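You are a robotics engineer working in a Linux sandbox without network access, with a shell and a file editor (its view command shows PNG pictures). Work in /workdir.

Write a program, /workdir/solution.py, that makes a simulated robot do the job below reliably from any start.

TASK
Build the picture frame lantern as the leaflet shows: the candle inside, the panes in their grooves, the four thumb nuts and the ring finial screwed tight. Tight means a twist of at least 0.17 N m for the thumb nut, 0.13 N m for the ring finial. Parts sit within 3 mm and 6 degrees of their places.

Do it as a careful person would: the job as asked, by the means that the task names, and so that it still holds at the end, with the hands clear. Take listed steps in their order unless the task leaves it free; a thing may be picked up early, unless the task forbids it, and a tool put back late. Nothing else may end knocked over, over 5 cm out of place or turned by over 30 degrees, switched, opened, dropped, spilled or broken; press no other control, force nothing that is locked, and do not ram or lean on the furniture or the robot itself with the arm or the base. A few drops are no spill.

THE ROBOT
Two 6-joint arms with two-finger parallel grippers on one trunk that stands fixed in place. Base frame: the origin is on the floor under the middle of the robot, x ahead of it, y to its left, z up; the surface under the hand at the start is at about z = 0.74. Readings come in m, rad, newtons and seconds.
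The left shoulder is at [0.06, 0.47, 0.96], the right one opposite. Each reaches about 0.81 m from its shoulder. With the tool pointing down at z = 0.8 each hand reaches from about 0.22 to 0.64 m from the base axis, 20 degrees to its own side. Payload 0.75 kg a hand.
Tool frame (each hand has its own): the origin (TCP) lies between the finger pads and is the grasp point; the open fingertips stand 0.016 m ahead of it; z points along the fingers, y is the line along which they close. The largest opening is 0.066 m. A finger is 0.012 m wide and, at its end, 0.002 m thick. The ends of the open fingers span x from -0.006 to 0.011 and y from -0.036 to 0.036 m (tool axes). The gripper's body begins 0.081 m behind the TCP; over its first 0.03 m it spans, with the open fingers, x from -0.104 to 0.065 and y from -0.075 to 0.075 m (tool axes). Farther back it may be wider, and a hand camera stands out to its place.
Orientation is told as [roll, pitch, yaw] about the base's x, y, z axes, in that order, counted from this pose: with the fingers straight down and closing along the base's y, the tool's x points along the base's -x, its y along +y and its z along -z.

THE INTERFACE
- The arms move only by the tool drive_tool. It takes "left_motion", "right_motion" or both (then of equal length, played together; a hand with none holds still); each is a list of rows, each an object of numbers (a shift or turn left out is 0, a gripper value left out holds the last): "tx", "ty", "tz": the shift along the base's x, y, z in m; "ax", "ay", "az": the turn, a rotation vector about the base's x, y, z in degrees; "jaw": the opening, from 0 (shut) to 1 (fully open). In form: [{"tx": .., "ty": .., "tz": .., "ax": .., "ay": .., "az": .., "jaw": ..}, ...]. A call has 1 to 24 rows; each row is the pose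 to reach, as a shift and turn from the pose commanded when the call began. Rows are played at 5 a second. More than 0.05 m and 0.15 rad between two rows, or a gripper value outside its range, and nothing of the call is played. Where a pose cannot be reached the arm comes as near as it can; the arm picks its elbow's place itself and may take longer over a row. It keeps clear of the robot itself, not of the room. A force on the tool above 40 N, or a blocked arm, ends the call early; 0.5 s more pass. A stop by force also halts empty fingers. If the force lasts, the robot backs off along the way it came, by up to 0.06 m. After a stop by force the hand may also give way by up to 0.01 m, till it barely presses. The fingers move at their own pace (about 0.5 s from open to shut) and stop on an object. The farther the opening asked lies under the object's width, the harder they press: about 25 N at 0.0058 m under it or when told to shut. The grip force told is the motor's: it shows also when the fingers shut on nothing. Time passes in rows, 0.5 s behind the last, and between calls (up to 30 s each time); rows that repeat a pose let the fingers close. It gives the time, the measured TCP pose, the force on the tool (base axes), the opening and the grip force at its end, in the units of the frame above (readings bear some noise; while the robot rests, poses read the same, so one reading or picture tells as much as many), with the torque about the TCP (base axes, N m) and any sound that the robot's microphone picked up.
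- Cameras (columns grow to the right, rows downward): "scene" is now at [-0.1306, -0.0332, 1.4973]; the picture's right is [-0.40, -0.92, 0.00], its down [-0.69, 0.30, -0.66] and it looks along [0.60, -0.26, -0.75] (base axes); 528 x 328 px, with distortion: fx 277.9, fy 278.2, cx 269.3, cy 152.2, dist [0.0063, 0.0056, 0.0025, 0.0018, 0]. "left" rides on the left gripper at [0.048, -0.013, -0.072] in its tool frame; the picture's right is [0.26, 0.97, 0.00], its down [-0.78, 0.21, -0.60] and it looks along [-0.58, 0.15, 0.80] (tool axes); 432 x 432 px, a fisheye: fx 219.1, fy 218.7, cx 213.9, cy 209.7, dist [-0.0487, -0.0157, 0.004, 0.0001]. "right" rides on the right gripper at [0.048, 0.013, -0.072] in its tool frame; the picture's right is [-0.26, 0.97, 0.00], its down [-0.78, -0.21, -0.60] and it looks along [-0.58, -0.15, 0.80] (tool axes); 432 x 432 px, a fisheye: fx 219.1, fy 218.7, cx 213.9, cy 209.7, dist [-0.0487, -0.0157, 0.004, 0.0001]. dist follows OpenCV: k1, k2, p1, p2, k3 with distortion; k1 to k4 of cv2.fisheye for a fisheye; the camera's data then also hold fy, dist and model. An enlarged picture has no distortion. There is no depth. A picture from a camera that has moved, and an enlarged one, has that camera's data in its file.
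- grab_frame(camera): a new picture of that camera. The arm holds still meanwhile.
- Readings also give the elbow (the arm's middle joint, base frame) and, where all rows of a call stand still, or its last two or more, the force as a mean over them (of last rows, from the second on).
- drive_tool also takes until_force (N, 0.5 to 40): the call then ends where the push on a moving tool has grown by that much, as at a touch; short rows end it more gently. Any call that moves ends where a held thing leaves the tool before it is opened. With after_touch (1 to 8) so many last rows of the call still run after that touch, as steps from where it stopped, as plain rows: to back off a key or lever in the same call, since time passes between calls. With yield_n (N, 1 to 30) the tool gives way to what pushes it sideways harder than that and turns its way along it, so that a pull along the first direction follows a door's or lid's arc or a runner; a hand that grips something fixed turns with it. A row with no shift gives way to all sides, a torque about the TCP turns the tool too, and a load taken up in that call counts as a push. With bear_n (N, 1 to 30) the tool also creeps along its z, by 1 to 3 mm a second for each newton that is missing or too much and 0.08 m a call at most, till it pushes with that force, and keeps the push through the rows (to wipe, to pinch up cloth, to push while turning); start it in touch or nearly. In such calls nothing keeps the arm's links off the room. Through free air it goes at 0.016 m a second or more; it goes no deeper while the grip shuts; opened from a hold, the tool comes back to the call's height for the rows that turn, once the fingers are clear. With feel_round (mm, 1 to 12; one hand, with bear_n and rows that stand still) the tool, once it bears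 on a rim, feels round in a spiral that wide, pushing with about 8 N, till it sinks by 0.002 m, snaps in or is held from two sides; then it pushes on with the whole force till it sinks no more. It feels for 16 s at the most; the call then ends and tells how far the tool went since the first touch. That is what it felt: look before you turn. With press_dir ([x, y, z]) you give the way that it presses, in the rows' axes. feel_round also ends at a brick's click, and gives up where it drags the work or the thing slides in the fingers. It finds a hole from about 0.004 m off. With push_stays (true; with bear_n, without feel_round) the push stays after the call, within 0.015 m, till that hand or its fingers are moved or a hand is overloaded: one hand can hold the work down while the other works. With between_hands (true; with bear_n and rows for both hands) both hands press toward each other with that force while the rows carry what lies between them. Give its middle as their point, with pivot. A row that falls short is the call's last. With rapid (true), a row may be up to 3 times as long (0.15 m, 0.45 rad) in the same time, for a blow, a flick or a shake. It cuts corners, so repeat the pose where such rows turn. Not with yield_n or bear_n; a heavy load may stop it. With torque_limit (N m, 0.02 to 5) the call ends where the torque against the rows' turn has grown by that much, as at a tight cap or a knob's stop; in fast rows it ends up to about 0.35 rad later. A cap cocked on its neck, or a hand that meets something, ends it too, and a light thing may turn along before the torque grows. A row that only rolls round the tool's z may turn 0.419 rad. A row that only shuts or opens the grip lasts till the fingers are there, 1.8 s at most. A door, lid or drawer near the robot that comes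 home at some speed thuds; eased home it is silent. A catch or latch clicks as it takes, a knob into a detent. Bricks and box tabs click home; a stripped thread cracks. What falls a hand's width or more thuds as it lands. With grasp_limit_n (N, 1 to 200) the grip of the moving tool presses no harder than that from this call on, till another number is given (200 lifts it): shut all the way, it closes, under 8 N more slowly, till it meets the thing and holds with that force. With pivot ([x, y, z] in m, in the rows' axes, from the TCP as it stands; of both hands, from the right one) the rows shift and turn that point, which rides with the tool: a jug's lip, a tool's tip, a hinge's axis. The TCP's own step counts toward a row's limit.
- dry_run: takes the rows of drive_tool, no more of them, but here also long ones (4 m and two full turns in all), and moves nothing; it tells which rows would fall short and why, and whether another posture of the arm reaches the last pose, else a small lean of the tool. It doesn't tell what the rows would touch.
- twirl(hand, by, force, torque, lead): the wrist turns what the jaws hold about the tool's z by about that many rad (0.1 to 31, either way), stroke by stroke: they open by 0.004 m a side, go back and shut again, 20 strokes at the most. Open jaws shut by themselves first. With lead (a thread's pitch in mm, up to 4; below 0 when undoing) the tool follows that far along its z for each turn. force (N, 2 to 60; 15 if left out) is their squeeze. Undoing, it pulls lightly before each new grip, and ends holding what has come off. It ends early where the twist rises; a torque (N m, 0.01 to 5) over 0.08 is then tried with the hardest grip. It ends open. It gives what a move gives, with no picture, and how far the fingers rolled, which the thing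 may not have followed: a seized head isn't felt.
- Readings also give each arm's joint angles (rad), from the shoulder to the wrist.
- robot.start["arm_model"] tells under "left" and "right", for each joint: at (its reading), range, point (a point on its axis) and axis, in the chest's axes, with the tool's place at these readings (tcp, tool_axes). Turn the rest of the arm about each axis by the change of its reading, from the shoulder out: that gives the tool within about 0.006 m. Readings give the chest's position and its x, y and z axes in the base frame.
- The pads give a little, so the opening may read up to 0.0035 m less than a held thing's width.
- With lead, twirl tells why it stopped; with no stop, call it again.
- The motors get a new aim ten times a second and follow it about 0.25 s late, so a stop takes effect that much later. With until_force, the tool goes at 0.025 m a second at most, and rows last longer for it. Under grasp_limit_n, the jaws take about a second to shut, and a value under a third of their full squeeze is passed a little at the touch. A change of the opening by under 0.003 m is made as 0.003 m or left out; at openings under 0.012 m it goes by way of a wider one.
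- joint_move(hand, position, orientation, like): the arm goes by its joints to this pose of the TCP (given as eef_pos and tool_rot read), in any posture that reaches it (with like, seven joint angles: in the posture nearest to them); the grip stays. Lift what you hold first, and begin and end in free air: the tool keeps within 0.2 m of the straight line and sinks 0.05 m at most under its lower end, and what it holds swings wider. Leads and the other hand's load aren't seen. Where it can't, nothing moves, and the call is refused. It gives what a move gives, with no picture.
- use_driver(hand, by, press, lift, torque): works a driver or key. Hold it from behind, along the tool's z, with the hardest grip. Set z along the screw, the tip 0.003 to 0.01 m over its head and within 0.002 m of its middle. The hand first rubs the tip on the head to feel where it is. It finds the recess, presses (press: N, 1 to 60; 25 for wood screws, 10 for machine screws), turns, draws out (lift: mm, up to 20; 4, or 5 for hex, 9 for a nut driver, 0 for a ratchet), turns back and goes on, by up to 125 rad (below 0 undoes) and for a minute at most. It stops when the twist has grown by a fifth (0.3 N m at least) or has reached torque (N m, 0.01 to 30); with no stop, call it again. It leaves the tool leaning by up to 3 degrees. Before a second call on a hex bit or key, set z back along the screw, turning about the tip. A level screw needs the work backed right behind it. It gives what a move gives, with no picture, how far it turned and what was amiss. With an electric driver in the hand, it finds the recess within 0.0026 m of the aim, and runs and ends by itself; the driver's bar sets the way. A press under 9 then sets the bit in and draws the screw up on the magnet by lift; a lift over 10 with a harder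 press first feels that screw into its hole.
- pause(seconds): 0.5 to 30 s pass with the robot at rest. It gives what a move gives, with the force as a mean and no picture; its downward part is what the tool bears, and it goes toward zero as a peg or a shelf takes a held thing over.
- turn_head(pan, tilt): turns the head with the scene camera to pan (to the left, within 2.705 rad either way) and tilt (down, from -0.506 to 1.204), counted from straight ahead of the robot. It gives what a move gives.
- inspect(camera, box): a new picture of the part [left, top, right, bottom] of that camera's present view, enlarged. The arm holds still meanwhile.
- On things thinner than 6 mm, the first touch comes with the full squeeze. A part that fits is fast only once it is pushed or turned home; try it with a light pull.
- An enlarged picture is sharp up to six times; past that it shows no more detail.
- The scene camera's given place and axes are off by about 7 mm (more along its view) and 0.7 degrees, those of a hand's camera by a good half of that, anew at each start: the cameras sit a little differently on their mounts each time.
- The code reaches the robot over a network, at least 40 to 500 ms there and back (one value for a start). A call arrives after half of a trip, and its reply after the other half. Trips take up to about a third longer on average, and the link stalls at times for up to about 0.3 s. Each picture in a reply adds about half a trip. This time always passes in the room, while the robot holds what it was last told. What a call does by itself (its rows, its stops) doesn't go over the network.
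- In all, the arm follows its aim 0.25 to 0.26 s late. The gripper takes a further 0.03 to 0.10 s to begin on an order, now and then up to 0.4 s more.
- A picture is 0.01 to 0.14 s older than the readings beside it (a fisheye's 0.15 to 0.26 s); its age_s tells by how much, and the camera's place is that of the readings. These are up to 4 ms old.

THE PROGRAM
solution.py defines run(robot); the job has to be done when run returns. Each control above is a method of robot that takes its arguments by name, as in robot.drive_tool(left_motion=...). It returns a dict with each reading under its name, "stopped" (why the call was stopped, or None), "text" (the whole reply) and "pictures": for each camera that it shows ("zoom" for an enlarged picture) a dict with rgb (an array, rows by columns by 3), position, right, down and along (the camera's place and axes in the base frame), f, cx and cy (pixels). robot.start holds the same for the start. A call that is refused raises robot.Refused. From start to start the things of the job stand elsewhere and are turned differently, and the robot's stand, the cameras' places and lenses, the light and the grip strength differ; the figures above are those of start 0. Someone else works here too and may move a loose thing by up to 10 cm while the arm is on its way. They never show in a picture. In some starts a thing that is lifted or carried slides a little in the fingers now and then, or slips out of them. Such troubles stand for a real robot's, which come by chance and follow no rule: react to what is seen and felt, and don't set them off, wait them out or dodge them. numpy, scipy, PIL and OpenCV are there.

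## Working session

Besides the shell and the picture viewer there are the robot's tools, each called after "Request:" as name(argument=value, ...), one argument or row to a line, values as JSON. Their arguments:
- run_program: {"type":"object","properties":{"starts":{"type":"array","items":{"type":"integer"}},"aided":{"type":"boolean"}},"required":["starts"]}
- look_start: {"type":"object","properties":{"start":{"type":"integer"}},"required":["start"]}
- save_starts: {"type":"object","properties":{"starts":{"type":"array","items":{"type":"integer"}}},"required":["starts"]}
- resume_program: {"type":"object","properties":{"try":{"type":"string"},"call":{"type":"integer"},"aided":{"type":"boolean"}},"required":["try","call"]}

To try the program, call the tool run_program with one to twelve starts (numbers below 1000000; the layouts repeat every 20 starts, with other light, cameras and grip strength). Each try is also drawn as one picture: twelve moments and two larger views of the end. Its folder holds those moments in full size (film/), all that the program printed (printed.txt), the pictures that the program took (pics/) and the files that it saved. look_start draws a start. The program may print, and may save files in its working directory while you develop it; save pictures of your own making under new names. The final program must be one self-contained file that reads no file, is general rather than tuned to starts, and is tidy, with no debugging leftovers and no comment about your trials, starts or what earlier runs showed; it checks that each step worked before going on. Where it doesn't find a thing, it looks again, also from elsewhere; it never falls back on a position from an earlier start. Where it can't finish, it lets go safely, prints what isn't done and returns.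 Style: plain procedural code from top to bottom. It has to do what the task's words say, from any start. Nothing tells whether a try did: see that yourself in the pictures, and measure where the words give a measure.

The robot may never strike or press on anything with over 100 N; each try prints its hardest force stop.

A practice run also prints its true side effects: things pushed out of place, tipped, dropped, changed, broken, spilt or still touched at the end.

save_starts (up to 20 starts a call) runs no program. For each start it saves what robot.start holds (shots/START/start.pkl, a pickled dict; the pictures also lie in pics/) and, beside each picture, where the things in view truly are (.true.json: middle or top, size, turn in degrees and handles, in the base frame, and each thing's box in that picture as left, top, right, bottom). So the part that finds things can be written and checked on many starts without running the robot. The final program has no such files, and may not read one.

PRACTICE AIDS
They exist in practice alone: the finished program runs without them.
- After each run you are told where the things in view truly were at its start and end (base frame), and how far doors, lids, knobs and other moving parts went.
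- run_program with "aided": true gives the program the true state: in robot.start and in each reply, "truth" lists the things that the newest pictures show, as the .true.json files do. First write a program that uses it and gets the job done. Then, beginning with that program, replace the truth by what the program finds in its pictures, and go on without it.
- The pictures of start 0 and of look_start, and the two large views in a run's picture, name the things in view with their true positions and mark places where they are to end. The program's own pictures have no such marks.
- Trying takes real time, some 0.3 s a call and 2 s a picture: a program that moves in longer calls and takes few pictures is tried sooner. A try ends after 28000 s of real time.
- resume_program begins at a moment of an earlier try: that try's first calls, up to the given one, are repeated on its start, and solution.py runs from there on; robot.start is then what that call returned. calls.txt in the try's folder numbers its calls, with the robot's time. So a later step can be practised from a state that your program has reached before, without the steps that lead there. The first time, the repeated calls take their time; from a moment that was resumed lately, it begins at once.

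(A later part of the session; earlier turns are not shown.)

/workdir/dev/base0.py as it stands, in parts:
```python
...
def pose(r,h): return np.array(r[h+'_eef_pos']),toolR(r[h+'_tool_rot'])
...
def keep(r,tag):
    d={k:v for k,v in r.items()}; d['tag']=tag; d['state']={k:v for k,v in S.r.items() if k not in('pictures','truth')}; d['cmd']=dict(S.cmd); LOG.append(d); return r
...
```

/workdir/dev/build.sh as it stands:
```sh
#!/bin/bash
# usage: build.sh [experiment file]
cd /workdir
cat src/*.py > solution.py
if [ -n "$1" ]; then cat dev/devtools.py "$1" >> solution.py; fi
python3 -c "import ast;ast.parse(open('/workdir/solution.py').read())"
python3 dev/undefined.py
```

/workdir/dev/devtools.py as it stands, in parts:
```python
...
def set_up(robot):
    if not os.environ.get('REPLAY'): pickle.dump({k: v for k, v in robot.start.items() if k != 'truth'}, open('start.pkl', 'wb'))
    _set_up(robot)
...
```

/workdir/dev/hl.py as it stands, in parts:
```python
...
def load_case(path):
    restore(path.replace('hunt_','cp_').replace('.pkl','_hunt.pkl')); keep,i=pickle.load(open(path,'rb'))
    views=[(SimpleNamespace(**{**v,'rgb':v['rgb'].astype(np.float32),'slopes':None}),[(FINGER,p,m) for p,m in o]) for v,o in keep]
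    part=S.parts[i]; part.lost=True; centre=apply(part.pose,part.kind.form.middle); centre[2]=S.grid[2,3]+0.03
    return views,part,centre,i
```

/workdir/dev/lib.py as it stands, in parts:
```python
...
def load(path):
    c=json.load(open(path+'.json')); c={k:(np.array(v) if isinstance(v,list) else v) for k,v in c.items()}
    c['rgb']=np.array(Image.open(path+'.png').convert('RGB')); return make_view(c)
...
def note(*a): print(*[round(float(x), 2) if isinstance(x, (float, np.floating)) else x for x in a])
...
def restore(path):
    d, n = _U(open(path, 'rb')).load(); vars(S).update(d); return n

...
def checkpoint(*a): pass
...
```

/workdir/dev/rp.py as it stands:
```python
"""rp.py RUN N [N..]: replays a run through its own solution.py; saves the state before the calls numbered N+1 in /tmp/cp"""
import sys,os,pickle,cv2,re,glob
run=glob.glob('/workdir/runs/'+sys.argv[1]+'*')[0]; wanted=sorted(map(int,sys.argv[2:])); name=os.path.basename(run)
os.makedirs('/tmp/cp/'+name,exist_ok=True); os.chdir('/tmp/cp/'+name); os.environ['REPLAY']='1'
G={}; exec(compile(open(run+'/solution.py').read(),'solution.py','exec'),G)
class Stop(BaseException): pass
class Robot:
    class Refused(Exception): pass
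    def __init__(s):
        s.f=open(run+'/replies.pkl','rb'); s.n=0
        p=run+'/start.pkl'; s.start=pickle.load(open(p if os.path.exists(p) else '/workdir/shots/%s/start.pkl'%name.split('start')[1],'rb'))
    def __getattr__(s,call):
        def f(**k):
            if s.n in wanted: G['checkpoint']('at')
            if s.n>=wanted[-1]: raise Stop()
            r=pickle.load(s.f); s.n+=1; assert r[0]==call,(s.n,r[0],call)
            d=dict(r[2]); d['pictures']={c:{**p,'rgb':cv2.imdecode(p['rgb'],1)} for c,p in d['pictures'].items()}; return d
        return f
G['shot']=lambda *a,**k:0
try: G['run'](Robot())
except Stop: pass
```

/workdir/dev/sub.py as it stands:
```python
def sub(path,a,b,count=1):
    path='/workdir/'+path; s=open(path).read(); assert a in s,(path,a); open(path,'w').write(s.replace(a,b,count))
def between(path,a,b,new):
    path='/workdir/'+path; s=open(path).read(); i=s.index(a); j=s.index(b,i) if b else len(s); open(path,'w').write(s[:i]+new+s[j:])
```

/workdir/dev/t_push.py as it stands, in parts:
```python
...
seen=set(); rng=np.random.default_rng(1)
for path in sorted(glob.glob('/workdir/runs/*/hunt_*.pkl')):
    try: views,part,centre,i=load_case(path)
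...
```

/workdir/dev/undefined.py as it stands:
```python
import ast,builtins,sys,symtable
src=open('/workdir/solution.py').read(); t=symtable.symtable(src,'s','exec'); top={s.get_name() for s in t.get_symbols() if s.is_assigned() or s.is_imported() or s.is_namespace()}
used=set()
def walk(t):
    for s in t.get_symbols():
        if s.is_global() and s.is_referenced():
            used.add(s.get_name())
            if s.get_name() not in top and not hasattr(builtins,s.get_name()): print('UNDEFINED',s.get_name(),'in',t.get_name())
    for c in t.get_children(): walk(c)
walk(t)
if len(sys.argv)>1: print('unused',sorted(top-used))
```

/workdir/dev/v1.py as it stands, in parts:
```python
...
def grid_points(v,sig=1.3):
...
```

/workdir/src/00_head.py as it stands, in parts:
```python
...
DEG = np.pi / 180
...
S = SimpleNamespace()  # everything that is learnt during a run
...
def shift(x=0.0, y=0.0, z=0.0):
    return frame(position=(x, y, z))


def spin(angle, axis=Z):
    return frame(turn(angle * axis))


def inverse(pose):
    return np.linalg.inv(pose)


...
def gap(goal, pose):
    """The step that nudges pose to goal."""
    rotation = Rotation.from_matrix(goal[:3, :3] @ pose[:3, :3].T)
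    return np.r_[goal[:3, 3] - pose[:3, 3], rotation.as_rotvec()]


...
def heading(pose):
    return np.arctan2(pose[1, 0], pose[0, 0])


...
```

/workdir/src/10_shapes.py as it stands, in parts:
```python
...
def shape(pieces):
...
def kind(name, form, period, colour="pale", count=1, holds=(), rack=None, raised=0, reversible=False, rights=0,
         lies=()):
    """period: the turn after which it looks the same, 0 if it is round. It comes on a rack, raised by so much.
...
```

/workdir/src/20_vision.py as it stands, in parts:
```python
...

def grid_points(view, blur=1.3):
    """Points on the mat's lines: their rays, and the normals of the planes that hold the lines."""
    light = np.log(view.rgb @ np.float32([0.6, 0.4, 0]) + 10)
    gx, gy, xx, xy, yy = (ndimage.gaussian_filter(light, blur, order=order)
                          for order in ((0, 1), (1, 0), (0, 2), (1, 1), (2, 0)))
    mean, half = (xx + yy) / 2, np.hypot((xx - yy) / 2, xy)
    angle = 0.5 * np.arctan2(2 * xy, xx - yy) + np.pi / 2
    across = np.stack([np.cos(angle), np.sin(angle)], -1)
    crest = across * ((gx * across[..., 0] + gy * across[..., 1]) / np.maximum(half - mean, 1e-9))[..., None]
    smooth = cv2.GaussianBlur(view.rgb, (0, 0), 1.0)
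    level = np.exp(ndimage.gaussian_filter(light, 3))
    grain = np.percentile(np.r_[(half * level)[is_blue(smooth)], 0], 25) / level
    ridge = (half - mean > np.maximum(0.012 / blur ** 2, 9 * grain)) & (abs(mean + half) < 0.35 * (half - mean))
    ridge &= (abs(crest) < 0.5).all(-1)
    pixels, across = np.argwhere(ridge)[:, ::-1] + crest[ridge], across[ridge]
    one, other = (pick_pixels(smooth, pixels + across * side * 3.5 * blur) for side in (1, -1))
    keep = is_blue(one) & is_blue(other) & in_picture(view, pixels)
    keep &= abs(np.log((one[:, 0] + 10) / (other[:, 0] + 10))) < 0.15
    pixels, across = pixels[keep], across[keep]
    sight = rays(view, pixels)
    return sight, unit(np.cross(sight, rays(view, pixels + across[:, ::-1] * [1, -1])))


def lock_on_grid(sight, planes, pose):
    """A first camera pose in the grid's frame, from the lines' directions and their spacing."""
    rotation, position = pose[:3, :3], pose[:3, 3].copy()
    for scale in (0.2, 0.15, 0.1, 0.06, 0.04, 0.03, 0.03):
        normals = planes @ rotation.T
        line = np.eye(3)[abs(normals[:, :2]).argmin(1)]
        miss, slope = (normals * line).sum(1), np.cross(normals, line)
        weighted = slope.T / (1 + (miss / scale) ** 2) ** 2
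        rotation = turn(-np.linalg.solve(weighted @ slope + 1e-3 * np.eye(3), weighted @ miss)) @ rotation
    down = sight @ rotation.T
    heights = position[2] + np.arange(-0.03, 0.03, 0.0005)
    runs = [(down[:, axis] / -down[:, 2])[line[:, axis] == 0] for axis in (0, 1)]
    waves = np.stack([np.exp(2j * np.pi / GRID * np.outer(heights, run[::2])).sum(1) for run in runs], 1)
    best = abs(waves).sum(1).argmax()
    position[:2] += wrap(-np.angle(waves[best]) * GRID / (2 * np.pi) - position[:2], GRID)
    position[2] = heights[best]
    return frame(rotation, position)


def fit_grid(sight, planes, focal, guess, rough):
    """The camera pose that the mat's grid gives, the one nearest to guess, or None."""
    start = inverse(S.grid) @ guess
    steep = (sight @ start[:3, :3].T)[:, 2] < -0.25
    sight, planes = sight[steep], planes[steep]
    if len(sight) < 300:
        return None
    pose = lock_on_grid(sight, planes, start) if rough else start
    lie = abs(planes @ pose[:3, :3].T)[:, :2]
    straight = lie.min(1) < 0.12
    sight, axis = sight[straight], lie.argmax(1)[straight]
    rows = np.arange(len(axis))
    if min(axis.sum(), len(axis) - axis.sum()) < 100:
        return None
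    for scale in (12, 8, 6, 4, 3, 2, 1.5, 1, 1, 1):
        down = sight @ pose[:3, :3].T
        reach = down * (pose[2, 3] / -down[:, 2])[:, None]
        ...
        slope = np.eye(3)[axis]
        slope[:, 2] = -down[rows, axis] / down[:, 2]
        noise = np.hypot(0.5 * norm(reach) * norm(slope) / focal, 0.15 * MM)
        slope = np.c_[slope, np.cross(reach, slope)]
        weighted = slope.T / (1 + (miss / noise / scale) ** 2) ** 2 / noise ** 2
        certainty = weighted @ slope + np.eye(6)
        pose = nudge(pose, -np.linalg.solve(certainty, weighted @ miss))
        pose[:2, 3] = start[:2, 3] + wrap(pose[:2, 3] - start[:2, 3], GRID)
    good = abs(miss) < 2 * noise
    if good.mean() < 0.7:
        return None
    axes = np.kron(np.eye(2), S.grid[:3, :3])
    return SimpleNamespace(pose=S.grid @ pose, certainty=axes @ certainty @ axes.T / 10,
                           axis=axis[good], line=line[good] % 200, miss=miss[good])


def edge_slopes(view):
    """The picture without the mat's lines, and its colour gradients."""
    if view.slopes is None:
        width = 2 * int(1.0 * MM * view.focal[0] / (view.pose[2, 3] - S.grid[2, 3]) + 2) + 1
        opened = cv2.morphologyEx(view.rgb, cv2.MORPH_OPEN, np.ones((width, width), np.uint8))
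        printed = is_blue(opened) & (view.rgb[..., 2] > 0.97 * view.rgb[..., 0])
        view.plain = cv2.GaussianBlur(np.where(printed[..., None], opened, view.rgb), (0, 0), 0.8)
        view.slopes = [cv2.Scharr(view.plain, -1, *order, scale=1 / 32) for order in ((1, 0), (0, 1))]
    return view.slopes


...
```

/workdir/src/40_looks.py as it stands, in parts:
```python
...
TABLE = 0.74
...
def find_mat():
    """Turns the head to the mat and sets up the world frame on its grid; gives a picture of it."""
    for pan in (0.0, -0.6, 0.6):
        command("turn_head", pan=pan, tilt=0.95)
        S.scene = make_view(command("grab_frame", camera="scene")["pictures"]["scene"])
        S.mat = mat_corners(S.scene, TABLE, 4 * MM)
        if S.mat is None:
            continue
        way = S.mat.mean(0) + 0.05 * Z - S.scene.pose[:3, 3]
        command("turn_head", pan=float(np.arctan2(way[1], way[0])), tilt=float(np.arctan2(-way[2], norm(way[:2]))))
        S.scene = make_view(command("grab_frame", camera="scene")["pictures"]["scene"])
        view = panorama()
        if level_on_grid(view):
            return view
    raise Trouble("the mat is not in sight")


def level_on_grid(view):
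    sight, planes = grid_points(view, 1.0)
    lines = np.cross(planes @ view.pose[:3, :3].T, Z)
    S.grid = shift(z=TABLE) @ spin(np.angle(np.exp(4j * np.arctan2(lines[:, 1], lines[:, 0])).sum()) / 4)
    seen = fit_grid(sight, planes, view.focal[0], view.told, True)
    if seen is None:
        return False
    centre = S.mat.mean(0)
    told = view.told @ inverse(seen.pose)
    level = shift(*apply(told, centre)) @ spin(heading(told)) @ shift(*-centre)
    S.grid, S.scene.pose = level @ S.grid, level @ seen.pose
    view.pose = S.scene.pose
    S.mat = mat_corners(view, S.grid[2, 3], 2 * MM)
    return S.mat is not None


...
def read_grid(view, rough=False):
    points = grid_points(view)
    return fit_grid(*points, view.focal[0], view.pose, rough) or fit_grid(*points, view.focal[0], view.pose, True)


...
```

Request:
run_program(
  starts=[68,69,70],
)

```text
start 68: the program ran to its end; ended at 39 s after 46 calls; force stops 0; side effects: none; picture: runs/044_start68/film.png
truly, at the start (base frame, m): candle cup middle [0.353, 0.108, 0.759], turned -90.0 degrees; beaded ring middle [0.383, 0.008, 0.761], turned -90.0 degrees; unlit candle middle [0.353, 0.188, 0.776], turned -90.0 degrees; grooved post middle [0.368, -0.297, 0.804], turned -90.0 degrees; framed pane middle [0.488, -0.316, 0.8], turned 0.0 degrees; grooved post middle [0.368, -0.357, 0.804], turned -90.0 degrees; framed pane middle [0.488, -0.371, 0.8], turned 0.0 degrees; grooved post middle [0.368, -0.417, 0.804], turned -90.0 degrees; framed pane middle [0.488, -0.426, 0.8], turned 0.0 degrees; grooved post middle [0.368, -0.477, 0.804], turned -90.0 degrees; framed pane middle [0.488, -0.481, 0.8], turned 0.0 degrees; lantern crown plate middle [0.478, 0.158, 0.762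], turned -90.0 degrees; lantern roof middle [0.498, 0.008, 0.781], turned -90.0 degrees; round hood middle [0.288, 0.008, 0.752], turned -90.0 degrees; thumb nut middle [0.283, -0.297, 0.754], turned -90.0 degrees; thumb nut middle [0.283, -0.357, 0.754], turned -90.0 degrees
truly, at the end (base frame, m): candle cup middle [0.353, 0.108, 0.759], turned -90.0 degrees; beaded ring middle [0.383, 0.008, 0.761], turned -90.0 degrees; unlit candle middle [0.353, 0.188, 0.776], turned -90.0 degrees; grooved post middle [0.368, -0.297, 0.804], turned -90.0 degrees; framed pane middle [0.488, -0.316, 0.8], turned 0.0 degrees; grooved post middle [0.368, -0.357, 0.804], turned -90.0 degrees; framed pane middle [0.488, -0.371, 0.8], turned 0.0 degrees; grooved post middle [0.368, -0.417, 0.804], turned -90.0 degrees; framed pane middle [0.488, -0.426, 0.8], turned 0.0 degrees; grooved post middle [0.368, -0.477, 0.804], turned -90.0 degrees; framed pane middle [0.488, -0.481, 0.8], turned 0.0 degrees; lantern crown plate middle [0.478, 0.158, 0.762], turned -90.0 degrees; lantern roof middle [0.498, 0.008, 0.781], turned -90.0 degrees; round hood middle [0.288, 0.008, 0.752], turned -90.0 degrees; thumb nut middle [0.283, -0.297, 0.754], turned -90.0 degrees; thumb nut middle [0.283, -0.357, 0.754], turned -90.0 degrees
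Stopped, as the mat is not in sight. Not done: candle cup, beaded ring, candle, post, post, post, post, pane, pane, pane, pane, crown plate, thumb nut, thumb nut, thumb nut, thumb nut, roof, hood, ring finial

start 69: the program ran to its end; ended at 1794 s after 1093 calls; force stops 0; side effects: none; picture: runs/044_start69/film.png
truly, at the start (base frame, m): candle cup middle [0.353, 0.108, 0.759], turned -90.0 degrees; beaded ring middle [0.383, 0.008, 0.761], turned -90.0 degrees; unlit candle middle [0.353, 0.188, 0.776], turned -90.0 degrees; grooved post middle [0.368, -0.297, 0.804], turned -90.0 degrees; framed pane middle [0.488, -0.316, 0.8], turned 0.0 degrees; grooved post middle [0.368, -0.357, 0.804], turned -90.0 degrees; framed pane middle [0.488, -0.371, 0.8], turned 0.0 degrees; grooved post middle [0.368, -0.417, 0.804], turned -90.0 degrees; framed pane middle [0.488, -0.426, 0.8], turned 0.0 degrees; grooved post middle [0.368, -0.477, 0.804], turned -90.0 degrees; framed pane middle [0.488, -0.481, 0.8], turned 0.0 degrees; lantern crown plate middle [0.478, 0.158, 0.762], turned -90.0 degrees; lantern roof middle [0.498, 0.008, 0.781], turned -90.0 degrees; round hood middle [0.288, 0.008, 0.752], turned -90.0 degrees; thumb nut middle [0.283, -0.297, 0.754], turned -90.0 degrees; thumb nut middle [0.283, -0.357, 0.754], turned -90.0 degrees
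truly, at the end (base frame, m): candle cup middle [0.421, -0.171, 0.771], turned -92.0 degrees; beaded ring middle [0.421, -0.171, 0.769], turned -126.0 degrees; unlit candle middle [0.422, -0.171, 0.792], turned -92.0 degrees; grooved post middle [0.472, -0.123, 0.816], turned -92.0 degrees; framed pane middle [0.47, -0.173, 0.818], turned -92.0 degrees; grooved post middle [0.469, -0.223, 0.816], turned -91.0 degrees; framed pane middle [0.423, -0.121, 0.818], turned -2.0 degrees; grooved post middle [0.372, -0.12, 0.816], turned -92.0 degrees; framed pane middle [0.419, -0.222, 0.818], turned -2.0 degrees; grooved post middle [0.369, -0.22, 0.816], turned -92.0 degrees; framed pane middle [0.37, -0.169, 0.818], turned -92.0 degrees; lantern crown plate middle [0.421, -0.171, 0.878], turned -92.0 degrees; lantern roof middle [0.421, -0.171, 0.91], turned -93.0 degrees; round hood middle [0.421, -0.171, 0.93], turned -93.0 degrees; thumb nut middle [0.473, -0.123, 0.89], turned 95.0 degrees; thumb nut middle [0.469, -0.223, 0.89], turned 83.0 degrees
The lantern is built.

start 70: the program ran to its end; ended at 1926 s after 1207 calls; force stops 0; side effects: none; picture: runs/044_start70/film.png
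truly, at the start (base frame, m): candle cup middle [0.353, 0.108, 0.759], turned -90.0 degrees; beaded ring middle [0.383, 0.008, 0.761], turned -90.0 degrees; unlit candle middle [0.353, 0.188, 0.776], turned -90.0 degrees; grooved post middle [0.368, -0.297, 0.804], turned -90.0 degrees; framed pane middle [0.488, -0.316, 0.8], turned 0.0 degrees; grooved post middle [0.368, -0.357, 0.804], turned -90.0 degrees; framed pane middle [0.488, -0.371, 0.8], turned 0.0 degrees; grooved post middle [0.368, -0.417, 0.804], turned -90.0 degrees; framed pane middle [0.488, -0.426, 0.8], turned 0.0 degrees; grooved post middle [0.368, -0.477, 0.804], turned -90.0 degrees; framed pane middle [0.488, -0.481, 0.8], turned 0.0 degrees; lantern crown plate middle [0.478, 0.158, 0.762], turned -90.0 degrees; lantern roof middle [0.498, 0.008, 0.781], turned -90.0 degrees; round hood middle [0.288, 0.008, 0.752], turned -90.0 degrees; thumb nut middle [0.283, -0.297, 0.754], turned -90.0 degrees; thumb nut middle [0.283, -0.357, 0.754], turned -90.0 degrees
truly, at the end (base frame, m): candle cup middle [0.429, -0.175, 0.771], turned -92.0 degrees; beaded ring middle [0.428, -0.175, 0.769], turned -105.0 degrees; unlit candle middle [0.429, -0.175, 0.792], turned -109.0 degrees; grooved post middle [0.482, -0.129, 0.816], turned -94.0 degrees; framed pane middle [0.478, -0.178, 0.818], turned 86.0 degrees; grooved post middle [0.474, -0.229, 0.816], turned -95.0 degrees; framed pane middle [0.432, -0.125, 0.818], turned -4.0 degrees; grooved post middle [0.382, -0.121, 0.816], turned -93.0 degrees; framed pane middle [0.424, -0.225, 0.818], turned -4.0 degrees; grooved post middle [0.374, -0.221, 0.816], turned -96.0 degrees; framed pane middle [0.379, -0.171, 0.818], turned -94.0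 degrees; lantern crown plate middle [0.429, -0.175, 0.878], turned -94.0 degrees; lantern roof middle [0.429, -0.175, 0.91], turned -96.0 degrees; round hood middle [0.429, -0.175, 0.93], turned -95.0 degrees; thumb nut middle [0.482, -0.129, 0.89], turned 96.0 degrees; thumb nut middle [0.474, -0.229, 0.89], turned 86.0 degrees
Trying again: the candle cup is not where it was
The lantern is built.
```

```bash
cd /workdir; ls runs/044_start68 runs/044_start68/pics | head -70; cat runs/044_start68/calls.txt | cut -c1-150 | head -50
```

```text
runs/044_start68:
calls.txt
film
film.png
pics
printed.txt
solution.py

runs/044_start68/pics:
000_left.json
000_left.png
000_right.json
000_right.png
000_scene.json
000_scene.png
009_scene.json
009_scene.png
011_scene.json
011_scene.png
012_zoom.json
012_zoom.png
013_zoom.json
013_zoom.png
014_zoom.json
014_zoom.png
015_zoom.json
015_zoom.png
016_zoom.json
016_zoom.png
017_zoom.json
017_zoom.png
018_zoom.json
018_zoom.png
019_zoom.json
019_zoom.png
020_zoom.json
020_zoom.png
022_scene.json
022_scene.png
024_scene.json
024_scene.png
025_zoom.json
025_zoom.png
026_zoom.json
026_zoom.png
027_zoom.json
027_zoom.png
028_zoom.json
028_zoom.png
029_zoom.json
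029_zoom.png
030_zoom.json
030_zoom.png
032_scene.json
032_scene.png
034_scene.json
034_scene.png
035_zoom.json
035_zoom.png
036_zoom.json
036_zoom.png
037_zoom.json
037_zoom.png
038_zoom.json
038_zoom.png
039_zoom.json
039_zoom.png
040_zoom.json
040_zoom.png
1 0.9 s joint_move
2 6.4 s drive_tool
3 8.2 s drive_tool
4 9.2 s joint_move
5 11.3 s drive_tool
6 12.7 s turn_head
7 12.9 s grab_frame
8 14.4 s turn_head
9 14.6 s grab_frame
10 14.9 s inspect
11 15.2 s inspect
12 15.6 s inspect
13 15.9 s inspect
14 16.2 s inspect
15 16.6 s inspect
16 16.9 s inspect
17 17.2 s inspect
18 17.5 s inspect
19 19.2 s turn_head
20 19.4 s grab_frame
21 21.0 s turn_head
22 21.2 s grab_frame
23 21.5 s inspect
24 21.8 s inspect
25 22.1 s inspect
26 22.4 s inspect
27 22.8 s inspect
28 23.1 s inspect
29 25.1 s turn_head
30 25.3 s grab_frame
31 27.1 s turn_head
32 27.3 s grab_frame
33 27.7 s inspect
34 28.0 s inspect
35 28.3 s inspect
36 28.6 s inspect
37 29.0 s inspect
38 29.3 s inspect
39 30.5 s joint_move
40 31.4 s drive_tool
41 32.7 s drive_tool
42 34.2 s drive_tool
43 35.1 s joint_move
44 36.0 s drive_tool
45 37.3 s drive_tool
46 38.8 s drive_tool
```

```bash
cd /workdir/dev; cat > t_mat.py <<'EOF'
from lib import *
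import sys
run=sys.argv[1]
files=sorted(f[:-4] for f in glob.glob(f'/workdir/runs/{run}/pics/*.png') if not os.path.basename(f).startswith('000'))
it=iter(files)
def command(name,**k):
    if name=='turn_head': return {}
    f=next(it); c=json.load(open(f+'.json')); c={k:(np.array(v) if isinstance(v,list) else v) for k,v in c.items()}
    c['rgb']=np.array(Image.open(f+'.png').convert('RGB')); return {'pictures':{'scene':c,'zoom':c}}
_l=level_on_grid; n=[0]
def level_on_grid(view):
    n[0]+=1; cv2.imwrite(f'/tmp/pano{n[0]}.png',view.rgb.clip(0,255).astype(np.uint8)[...,::-1]); pickle.dump((view,S.mat),open(f'/tmp/pano{n[0]}.pkl','wb'))
    print(S.mat, len(grid_points(view,1.0)[0]))
    r=_l(view); print(r); return r
try: find_mat()
except Trouble as e: print(e)
EOF
python3 t_mat.py 044_start68
```

```text
Traceback (most recent call last):
  File "/workdir/dev/t_mat.py", line 15, in <module>
    try: find_mat()
         ~~~~~~~~^^
  File "/workdir/src/40_looks.py", line 63, in find_mat
    command("turn_head", pan=pan, tilt=0.95)
    ~~~~~~~^^^^^^^^^^^^^^^^^^^^^^^^^^^^^^^^^
  File "/workdir/src/30_arm.py", line 111, in command
    reply = getattr(S.robot, name)(**arguments)
                    ^^^^^^^
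AttributeError: 'types.SimpleNamespace' object has no attribute 'robot'
```

View /tmp/pano1.png

```text
The path /tmp/pano1.png does not exist. Please provide a valid path.
```

```bash
cd /workdir/dev; sed -i 's/^from lib import \*/exec(open("lib.py").read())/' t_mat.py; python3 t_mat.py 044_start68
```

```text
[[ 0.24  0.26  0.74]
 [ 0.24 -0.53  0.74]
 [ 0.57 -0.53  0.74]
 [ 0.57  0.26  0.74]] 11687
False
[[ 0.25  0.25  0.74]
 [ 0.25 -0.54  0.74]
 [ 0.58 -0.54  0.74]
 [ 0.58  0.25  0.74]] 12260
False
[[ 0.23 -0.39  0.74]
 [ 0.56 -0.39  0.74]
 [ 0.56  0.26  0.74]
 [ 0.23  0.26  0.74]] 11760
False
the mat is not in sight
```

View /tmp/pano1.png

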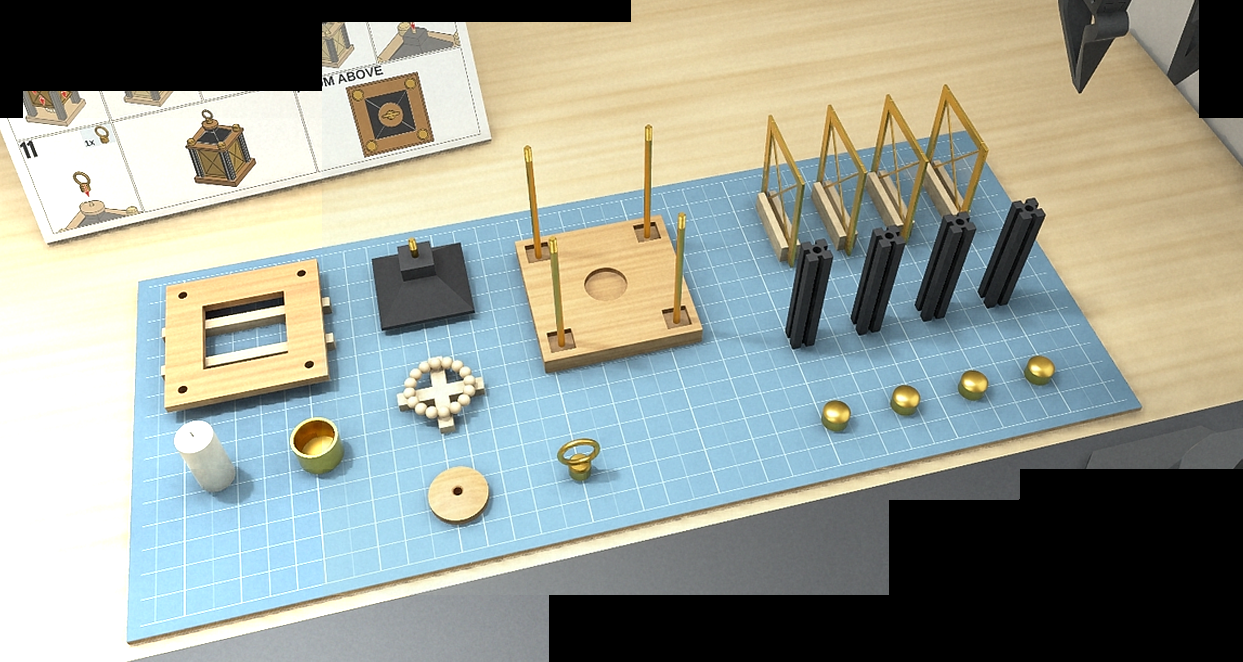

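```bash
cd /workdir/dev; cat > t_mat2.py <<'EOF'
exec(open("lib.py").read())
import inspect
src=open('/workdir/src/20_vision.py').read()
i=src.index('def fit_grid'); j=src.index('def edge_slopes')
exec(src[i:j].replace("    good = abs","    print('start',start[:3,3],'pose',pose[:3,3],gap(pose,start)*1000,len(axis),axis.mean(),(abs(miss)<2*noise).mean(),[(abs(miss)<2*noise)[axis==a].mean() for a in (0,1)])\n    good = abs").replace("    lie = abs","    print('lock',gap(pose,start)*1000)\n    lie = abs"))
i=src.index('def lock_on_grid'); j=src.index('def fit_grid')
exec(src[i:j].replace("    best = abs","    print((abs(waves)[::5].T/[[len(r)/2] for r in runs]*100).astype(int))\n    best = abs"))
for n in (1,2,3):
    view,S.mat=pickle.load(open(f'/tmp/pano{n}.pkl','rb'))
    print(level_on_grid(view), heading(S.grid)/DEG)
EOF
python3 t_mat2.py
```

```text
[[ 9  9 10 11 11 12 13 13 14 14 15 15 15 15 15 15 14 14 13 13 12 11 10  9]
 [45 44 43 42 42 43 45 46 47 49 50 52 53 53 52 49 44 39 33 29 27 27 29 30]]
lock [ -9.5   -4.17   2.   -65.41  -1.65 -18.28]
start [-0.13 -0.02  0.75] pose [-0.13 -0.01  0.76] [ -0.56   9.36  11.24 -59.69  12.09 -16.07] 9432 0.5785623409669212 0.2679177268871925 [np.float64(0.14364779874213837), np.float64(0.35843870258383725)]
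False -1.0095290584386878
[[ 4  4  5  5  6  6  7  7  7  7  7  7  7  7  6  6  5  4  4  3  2  2  2  2]
 [29 28 28 28 28 28 27 26 25 25 26 29 32 35 37 37 37 35 35 35 36 37 37 35]]
lock [  -8.45   -8.48    6.   -138.03   -3.85  -29.1 ]
start [-0.13 -0.02  0.75] pose [-0.12 -0.02  0.77] [   8.42   -0.3    12.27 -125.22   -4.1   -27.39] 9521 0.5597101144837727 0.2390505199033715 [np.float64(0.13072519083969467), np.float64(0.3242634640645525)]
False -1.690486827278366
[[ 6  5  4  3  2  2  2  3  4  5  5  6  7  7  7  8  8  8  8  8  8  9  9  9]
 [36 35 35 34 34 35 35 35 35 34 34 33 33 33 33 35 36 38 39 39 39 38 36 34]]
lock [   7.     -3.55   17.5  -118.59   -2.43  -27.36]
start [-0.13 -0.02  0.75] pose [-0.12 -0.03  0.77] [   5.12   -7.97   16.75 -115.02   -4.85  -25.75] 9109 0.5720715775606543 0.25315621912394337 [np.float64(0.14725500256541815), np.float64(0.33237382460180387)]
False -1.563223473422265
```

```bash
cd /workdir/dev; cat > t_mat3.py <<'EOF'
exec(open("lib.py").read())
cases=[];seen=set()
for path in sorted(glob.glob('/workdir/runs/*/hunt_*.pkl')):
    run=path.split('/')[3]
    if run[4:] in seen: continue
    try:
        restore(path.replace('hunt_','cp_').replace('.pkl','_hunt.pkl')); keep,i=pickle.load(open(path,'rb'))
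    except Exception: continue
    v=keep[0][0]
    if v['rgb'].shape[1]<600: continue
    seen.add(run[4:]); cases.append((run,v,S.mat,S.grid))
for n in (1,2,3):
    view,mat=pickle.load(open(f'/tmp/pano{n}.pkl','rb'))
    cases.append((f'68_{n}',{**{k:getattr(view,k) for k in ('pose','told','focal','centre','fisheye')},'rgb':view.rgb.clip(0,255).astype(np.uint8)},mat,None))
pickle.dump(cases,open('/workdir/dev/panos.pkl','wb'))
for run,v,mat,grid in cases:
    view=SimpleNamespace(**{**v,'rgb':v['rgb'].astype(np.float32)}); out=[]
    for blur in (1.0,1.3,1.7):
        S.misprint[:]=0
        sight,planes=grid_points(view,blur)
        lines = np.cross(planes @ view.told[:3, :3].T, Z)
        S.grid = shift(z=TABLE) @ spin(np.angle(np.exp(4j * np.arctan2(lines[:, 1], lines[:, 0])).sum()) / 4)
        start=inverse(S.grid)@view.told
        lock=lock_on_grid(sight,planes,start); s=fit_grid(sight,planes,view.focal[0],view.told,True)
        out.append(f'{len(sight):6d} {(gap(lock,start)[3:]*1000).astype(int)} '+('FAIL' if s is None else f'{(gap(s.pose,view.told)[2:]*1000).astype(int)} {len(s.miss)/len(sight):.2f}'))
    print(run[-7:],' | '.join(out),flush=True)
EOF
python3 t_mat3.py
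```

```text
start21  11912 [-14 -11  -6] [ -4   2 -11  -6] 0.83 |  12244 [ 4 -4 -1] [ -4   2 -11  -1] 0.93 |  11585 [4 5 0] [ -4   2 -11   0] 0.94
start22  13647 [-16  -5  -7] [ -5  -4 -10  -7] 0.90 |  14335 [-4  2 -4] [ -5  -4 -10  -3] 0.94 |  13683 [-3 11 -2] [ -5  -4 -10  -2] 0.94
start24  11805 [-6 -1 -3] [-2  7  3 -3] 0.82 |  12228 [9 7 0] [-2  7  3  0] 0.92 |  11477 [16 15  1] [-2  7  3  1] 0.92
start25  14596 [-36   1 -13] [  2   0   0 -11] 0.82 |  15439 [ 0  5 -3] [ 2  0  0 -2] 0.93 |  15318 [-1 16 -1] [ 2  0  0 -1] 0.96
start26  13767 [-5 -9 -4] [ -1   5 -12  -4] 0.91 |  14598 [ 6 -3  0] [ -1   5 -12   0] 0.95 |  13839 [7 6 0] [ -1   5 -12   1] 0.95
start27  13546 [-12  10  -8] [-11   2   6  -7] 0.89 |  14217 [ 4 17 -2] [-11   2   6  -1] 0.94 |  13591 [ 2 27 -1] [-11   2   6   0] 0.95
start40  11969 [-21   9 -10] [ 0  0  6 -9] 0.88 |  12314 [ 0 17 -4] [ 0  0  6 -3] 0.94 |  11433 [ 0 24 -2] [ 0  0  6 -1] 0.95
start41  11665 [-27   0 -11] [ -2  -5  -3 -10] 0.86 |  11801 [-8  6 -6] [-2 -5 -3 -5] 0.93 |  11112 [-2 18 -3] [-2 -4 -3 -3] 0.94
start42  11761 [-42   1 -15] [ -3  -2   6 -15] 0.79 |  11874 [-6  8 -7] [-3 -2  6 -7] 0.90 |  11295 [-2 19 -4] [-3 -2  5 -4] 0.93
start43  11875 [-28  -2 -10] [-3  2 -2 -9] 0.84 |  12320 [ 1  2 -2] [-3  2 -2 -1] 0.93 |  11729 [ 1 14 -1] [-3  2 -2  0] 0.94
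start44  12269 [-10  -5  -5] [-7  2 -9 -5] 0.90 |  12727 [3 1 0] [-7  2 -9  0] 0.94 |  11790 [3 9 0] [-7  2 -9  0] 0.94
start45  12098 [-28   9 -11] [  0   0   6 -10] 0.88 |  12563 [ 2 14 -3] [ 0  0  6 -2] 0.94 |  11951 [ 1 24 -2] [ 0  0  6 -2] 0.95
start46  12488 [-10  -4  -5] [-3  3 -7 -4] 0.91 |  13204 [ 2  2 -1] [-3  3 -7  0] 0.95 |  12277 [ 2 12  0] [-3  3 -7  0] 0.95
start47  12169 [-9  4 -5] [-9  7  5 -4] 0.85 |  12689 [ 6 10 -1] [-9  7  5 -1] 0.93 |  12127 [ 8 21 -2] [-9  7  5 -2] 0.94
start48  11994 [-58  -1 -16] [ -9  -9   1 -15] 0.80 |  12152 [-11   7  -8] [-9 -9  1 -7] 0.91 |  11457 [-9 18 -4] [-9 -9  1 -4] 0.94
start49  12597 [-15  -6  -6] [-14   2  -8  -6] 0.88 |  12957 [ 3 -1 -1] [-14   2  -8  -1] 0.94 |  12487 [ 2  8 -1] [-14   2  -8   0] 0.95
start50  11586 [-34  10 -15] [-11  -7  12 -13] 0.84 |  11796 [-12  20 -10] [-11  -7  12  -8] 0.91 |  11052 [-9 30 -6] [-11  -7  12  -5] 0.93
start51  12598 [ 3 -4 -2] [-10  11  -6  -1] 0.90 |  13068 [12  2  1] [-10  11  -6   2] 0.95 |  12330 [10 12  1] [-9 11 -6  2] 0.94
start52  13427 [-25   6 -12] [ -9  -3   3 -11] 0.87 |  14018 [-2 12 -5] [-9 -3  3 -4] 0.93 |  13292 [-3 23 -4] [-9 -3  3 -3] 0.94
start53  12030 [-41   1 -15] [ -4  -4   5 -15] 0.81 |  12334 [-2  8 -6] [-4 -4  5 -6] 0.90 |  11648 [-3 17 -4] [-4 -4  4 -4] 0.93
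start54  12080 [-56   1 -18] [  1 -12   2 -18] 0.80 |  12372 [-15   6 -10] [  1 -12   2  -9] 0.91 |  11694 [-13  17  -8] [  1 -12   2  -8] 0.94
start55  14588 [-1  0 -4] [-7  3 -6 -1] 0.90 |  15701 [5 7 0] [-7  3 -6  1] 0.95 |  14899 [ 6 14  1] [-7  3 -6  1] 0.95
start57  14131 [-19   7  -9] [ 6  0  3 -8] 0.86 |  14955 [ 1 14 -2] [ 6  0  3 -2] 0.93 |  14479 [ 2 25  0] [6 0 3 0] 0.95
start58  12542 [-36  -1 -12] [ -8  -5  -3 -12] 0.87 |  13021 [-4  6 -6] [-8 -5 -3 -5] 0.93 |  12482 [-5 17 -4] [-8 -5 -3 -3] 0.95
start59  12821 [-17 -19  -8] [-10   0 -20  -7] 0.85 |  13324 [  0 -16  -2] [-10   0 -20  -1] 0.94 |  12891 [-4 -6 -2] [-10   0 -20  -1] 0.95
start61  14344 [-30   4 -11] [  4   1   5 -10] 0.79 |  14777 [ 6 11 -4] [ 4  1  5 -3] 0.91 |  14506 [ 3 23  0] [4 1 5 0] 0.94
start63  11707 [-16  -1  -9] [-1  8 -3 -7] 0.85 |  12203 [10  3  0] [-1  8 -3  0] 0.94 |  11608 [ 9 12  0] [-1  8 -3  0] 0.95
start64  12544 [-9 -3 -8] [-7  0 -6 -7] 0.88 |  13155 [ 2  5 -3] [-7  0 -6 -2] 0.93 |  12348 [-1 13 -2] [-7  0 -6  0] 0.93
start66  12528 [-11  -5  -7] [ 2  1 -5 -7] 0.87 |  12862 [ 3  2 -1] [ 2  1 -6 -1] 0.94 |  12153 [ 2 12  0] [ 2  1 -5  0] 0.94
68_1  11726 [-58  -1 -17] FAIL |  11820 [-5  5 -7] [ 5 -5  1 -6] 0.91 |  11177 [-5 16 -5] [ 5 -4  1 -4] 0.94
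68_2  12222 [-134   -4  -27] FAIL |  11968 [-56   4 -16] FAIL |  10552 [-11  16 -10] [ 5 -5  1 -9] 0.90
68_3  11775 [-116   -2  -26] FAIL |  11543 [-39   5 -14] [  5  -5   1 -13] 0.85 |  10456 [-8 21 -8] [ 5 -4  1 -6] 0.92
```

```bash
cd /workdir/dev; python3 - <<'EOF'
from sub import *
sub('src/40_looks.py','        if level_on_grid(view):\n','        if any(level_on_grid(view, blur) for blur in (1.5, 2.0, 1.2)):\n')
sub('src/40_looks.py','def level_on_grid(view):\n    sight, planes = grid_points(view, 1.0)','def level_on_grid(view, blur):\n    sight, planes = grid_points(view, blur)')
sub('src/40_looks.py','    centre = S.mat.mean(0)\n    told','    note("level", blur, len(sight), len(seen.miss) / len(sight), gap(seen.pose, view.told) * 1000)\n    centre = S.mat.mean(0)\n    told')
sub('src/40_looks.py','''    points = grid_points(view)
    return fit_grid(*points, view.focal[0], view.pose, rough) or fit_grid(*points, view.focal[0], view.pose, True)
''','''    """The camera pose that the grid gives, or None. The jagged lines of a very sharp picture need more blur."""
    for blur in (1.3, 1.9):
        lines = (*grid_points(view, blur), view.focal[0], view.pose)
        seen = fit_grid(*lines, rough) or fit_grid(*lines, True)
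        if seen is not None:
            return seen
        note("nogrid", blur, len(lines[0]))
    return None
''')
sub('src/20_vision.py','def grid_points(view, blur=1.3):','def grid_points(view, blur):')
EOF
grep -n "grid_points" ../src/*.py; sed -i 's/def level_on_grid(view):/def level_on_grid(view,blur):/; s/r=_l(view)/r=_l(view,blur)/; s/grid_points(view,1.0)/grid_points(view,blur)/' t_mat.py; python3 t_mat.py 044_start68
cd ..; for r in runs/040_start6* runs/041*; do echo $r $(grep -c ' cal ' $r/log.txt) $(grep ' found ' $r/log.txt | awk '{for(i=1;i<=NF;i++) if ($i ~ /^0\.[0-9]+$/) {print $i; break}}' | sort | head -3 | tr '\n' ' '); done; cat runs/044_start70/printed.txt; cat dev/none.py
```

```text
../src/20_vision.py:49:def grid_points(view, blur):
../src/40_looks.py:78:    sight, planes = grid_points(view, blur)
../src/40_looks.py:275:        lines = (*grid_points(view, blur), view.focal[0], view.pose)
[[ 0.24  0.26  0.74]
 [ 0.24 -0.53  0.74]
 [ 0.57 -0.53  0.74]
 [ 0.57  0.26  0.74]] 11603
level 1.5 11603 0.93 [ 6.97  6.04  5.52 -5.02  1.45 -5.28]
True
runs/040_start60 16 0.49 0.57 0.57
runs/040_start61 17 0.48 0.6 0.6
runs/040_start62 15 0.46 0.56 0.57
runs/040_start63 15 0.5 0.58 0.58
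runs/040_start64 16 0.46 0.55 0.55
runs/040_start65 16 0.45 0.57 0.58
runs/040_start66 16 0.45 0.54 0.56
runs/040_start67 14 0.42 0.52 0.55
runs/041_start61 17 0.48 0.6 0.6
runs/041_start63 15 0.5 0.6 0.61
Trying again: the candle cup is not where it was
The lantern is built.
```

```bash
cd /workdir; cat > dev/s1.py <<'EOF'


def _keep(*a): pass
def run(robot):
    try:
        set_up(robot)
        print('lost', [p.kind.name for p in S.parts if p.lost], 'sightings', [len(a.sightings) for a in S.arms], len(S.parts))
        checkpoint('setup')
    except Trouble as e: print('FAILED', e)
EOF
bash dev/build.sh dev/s1.py
```

```text
(no output)
```

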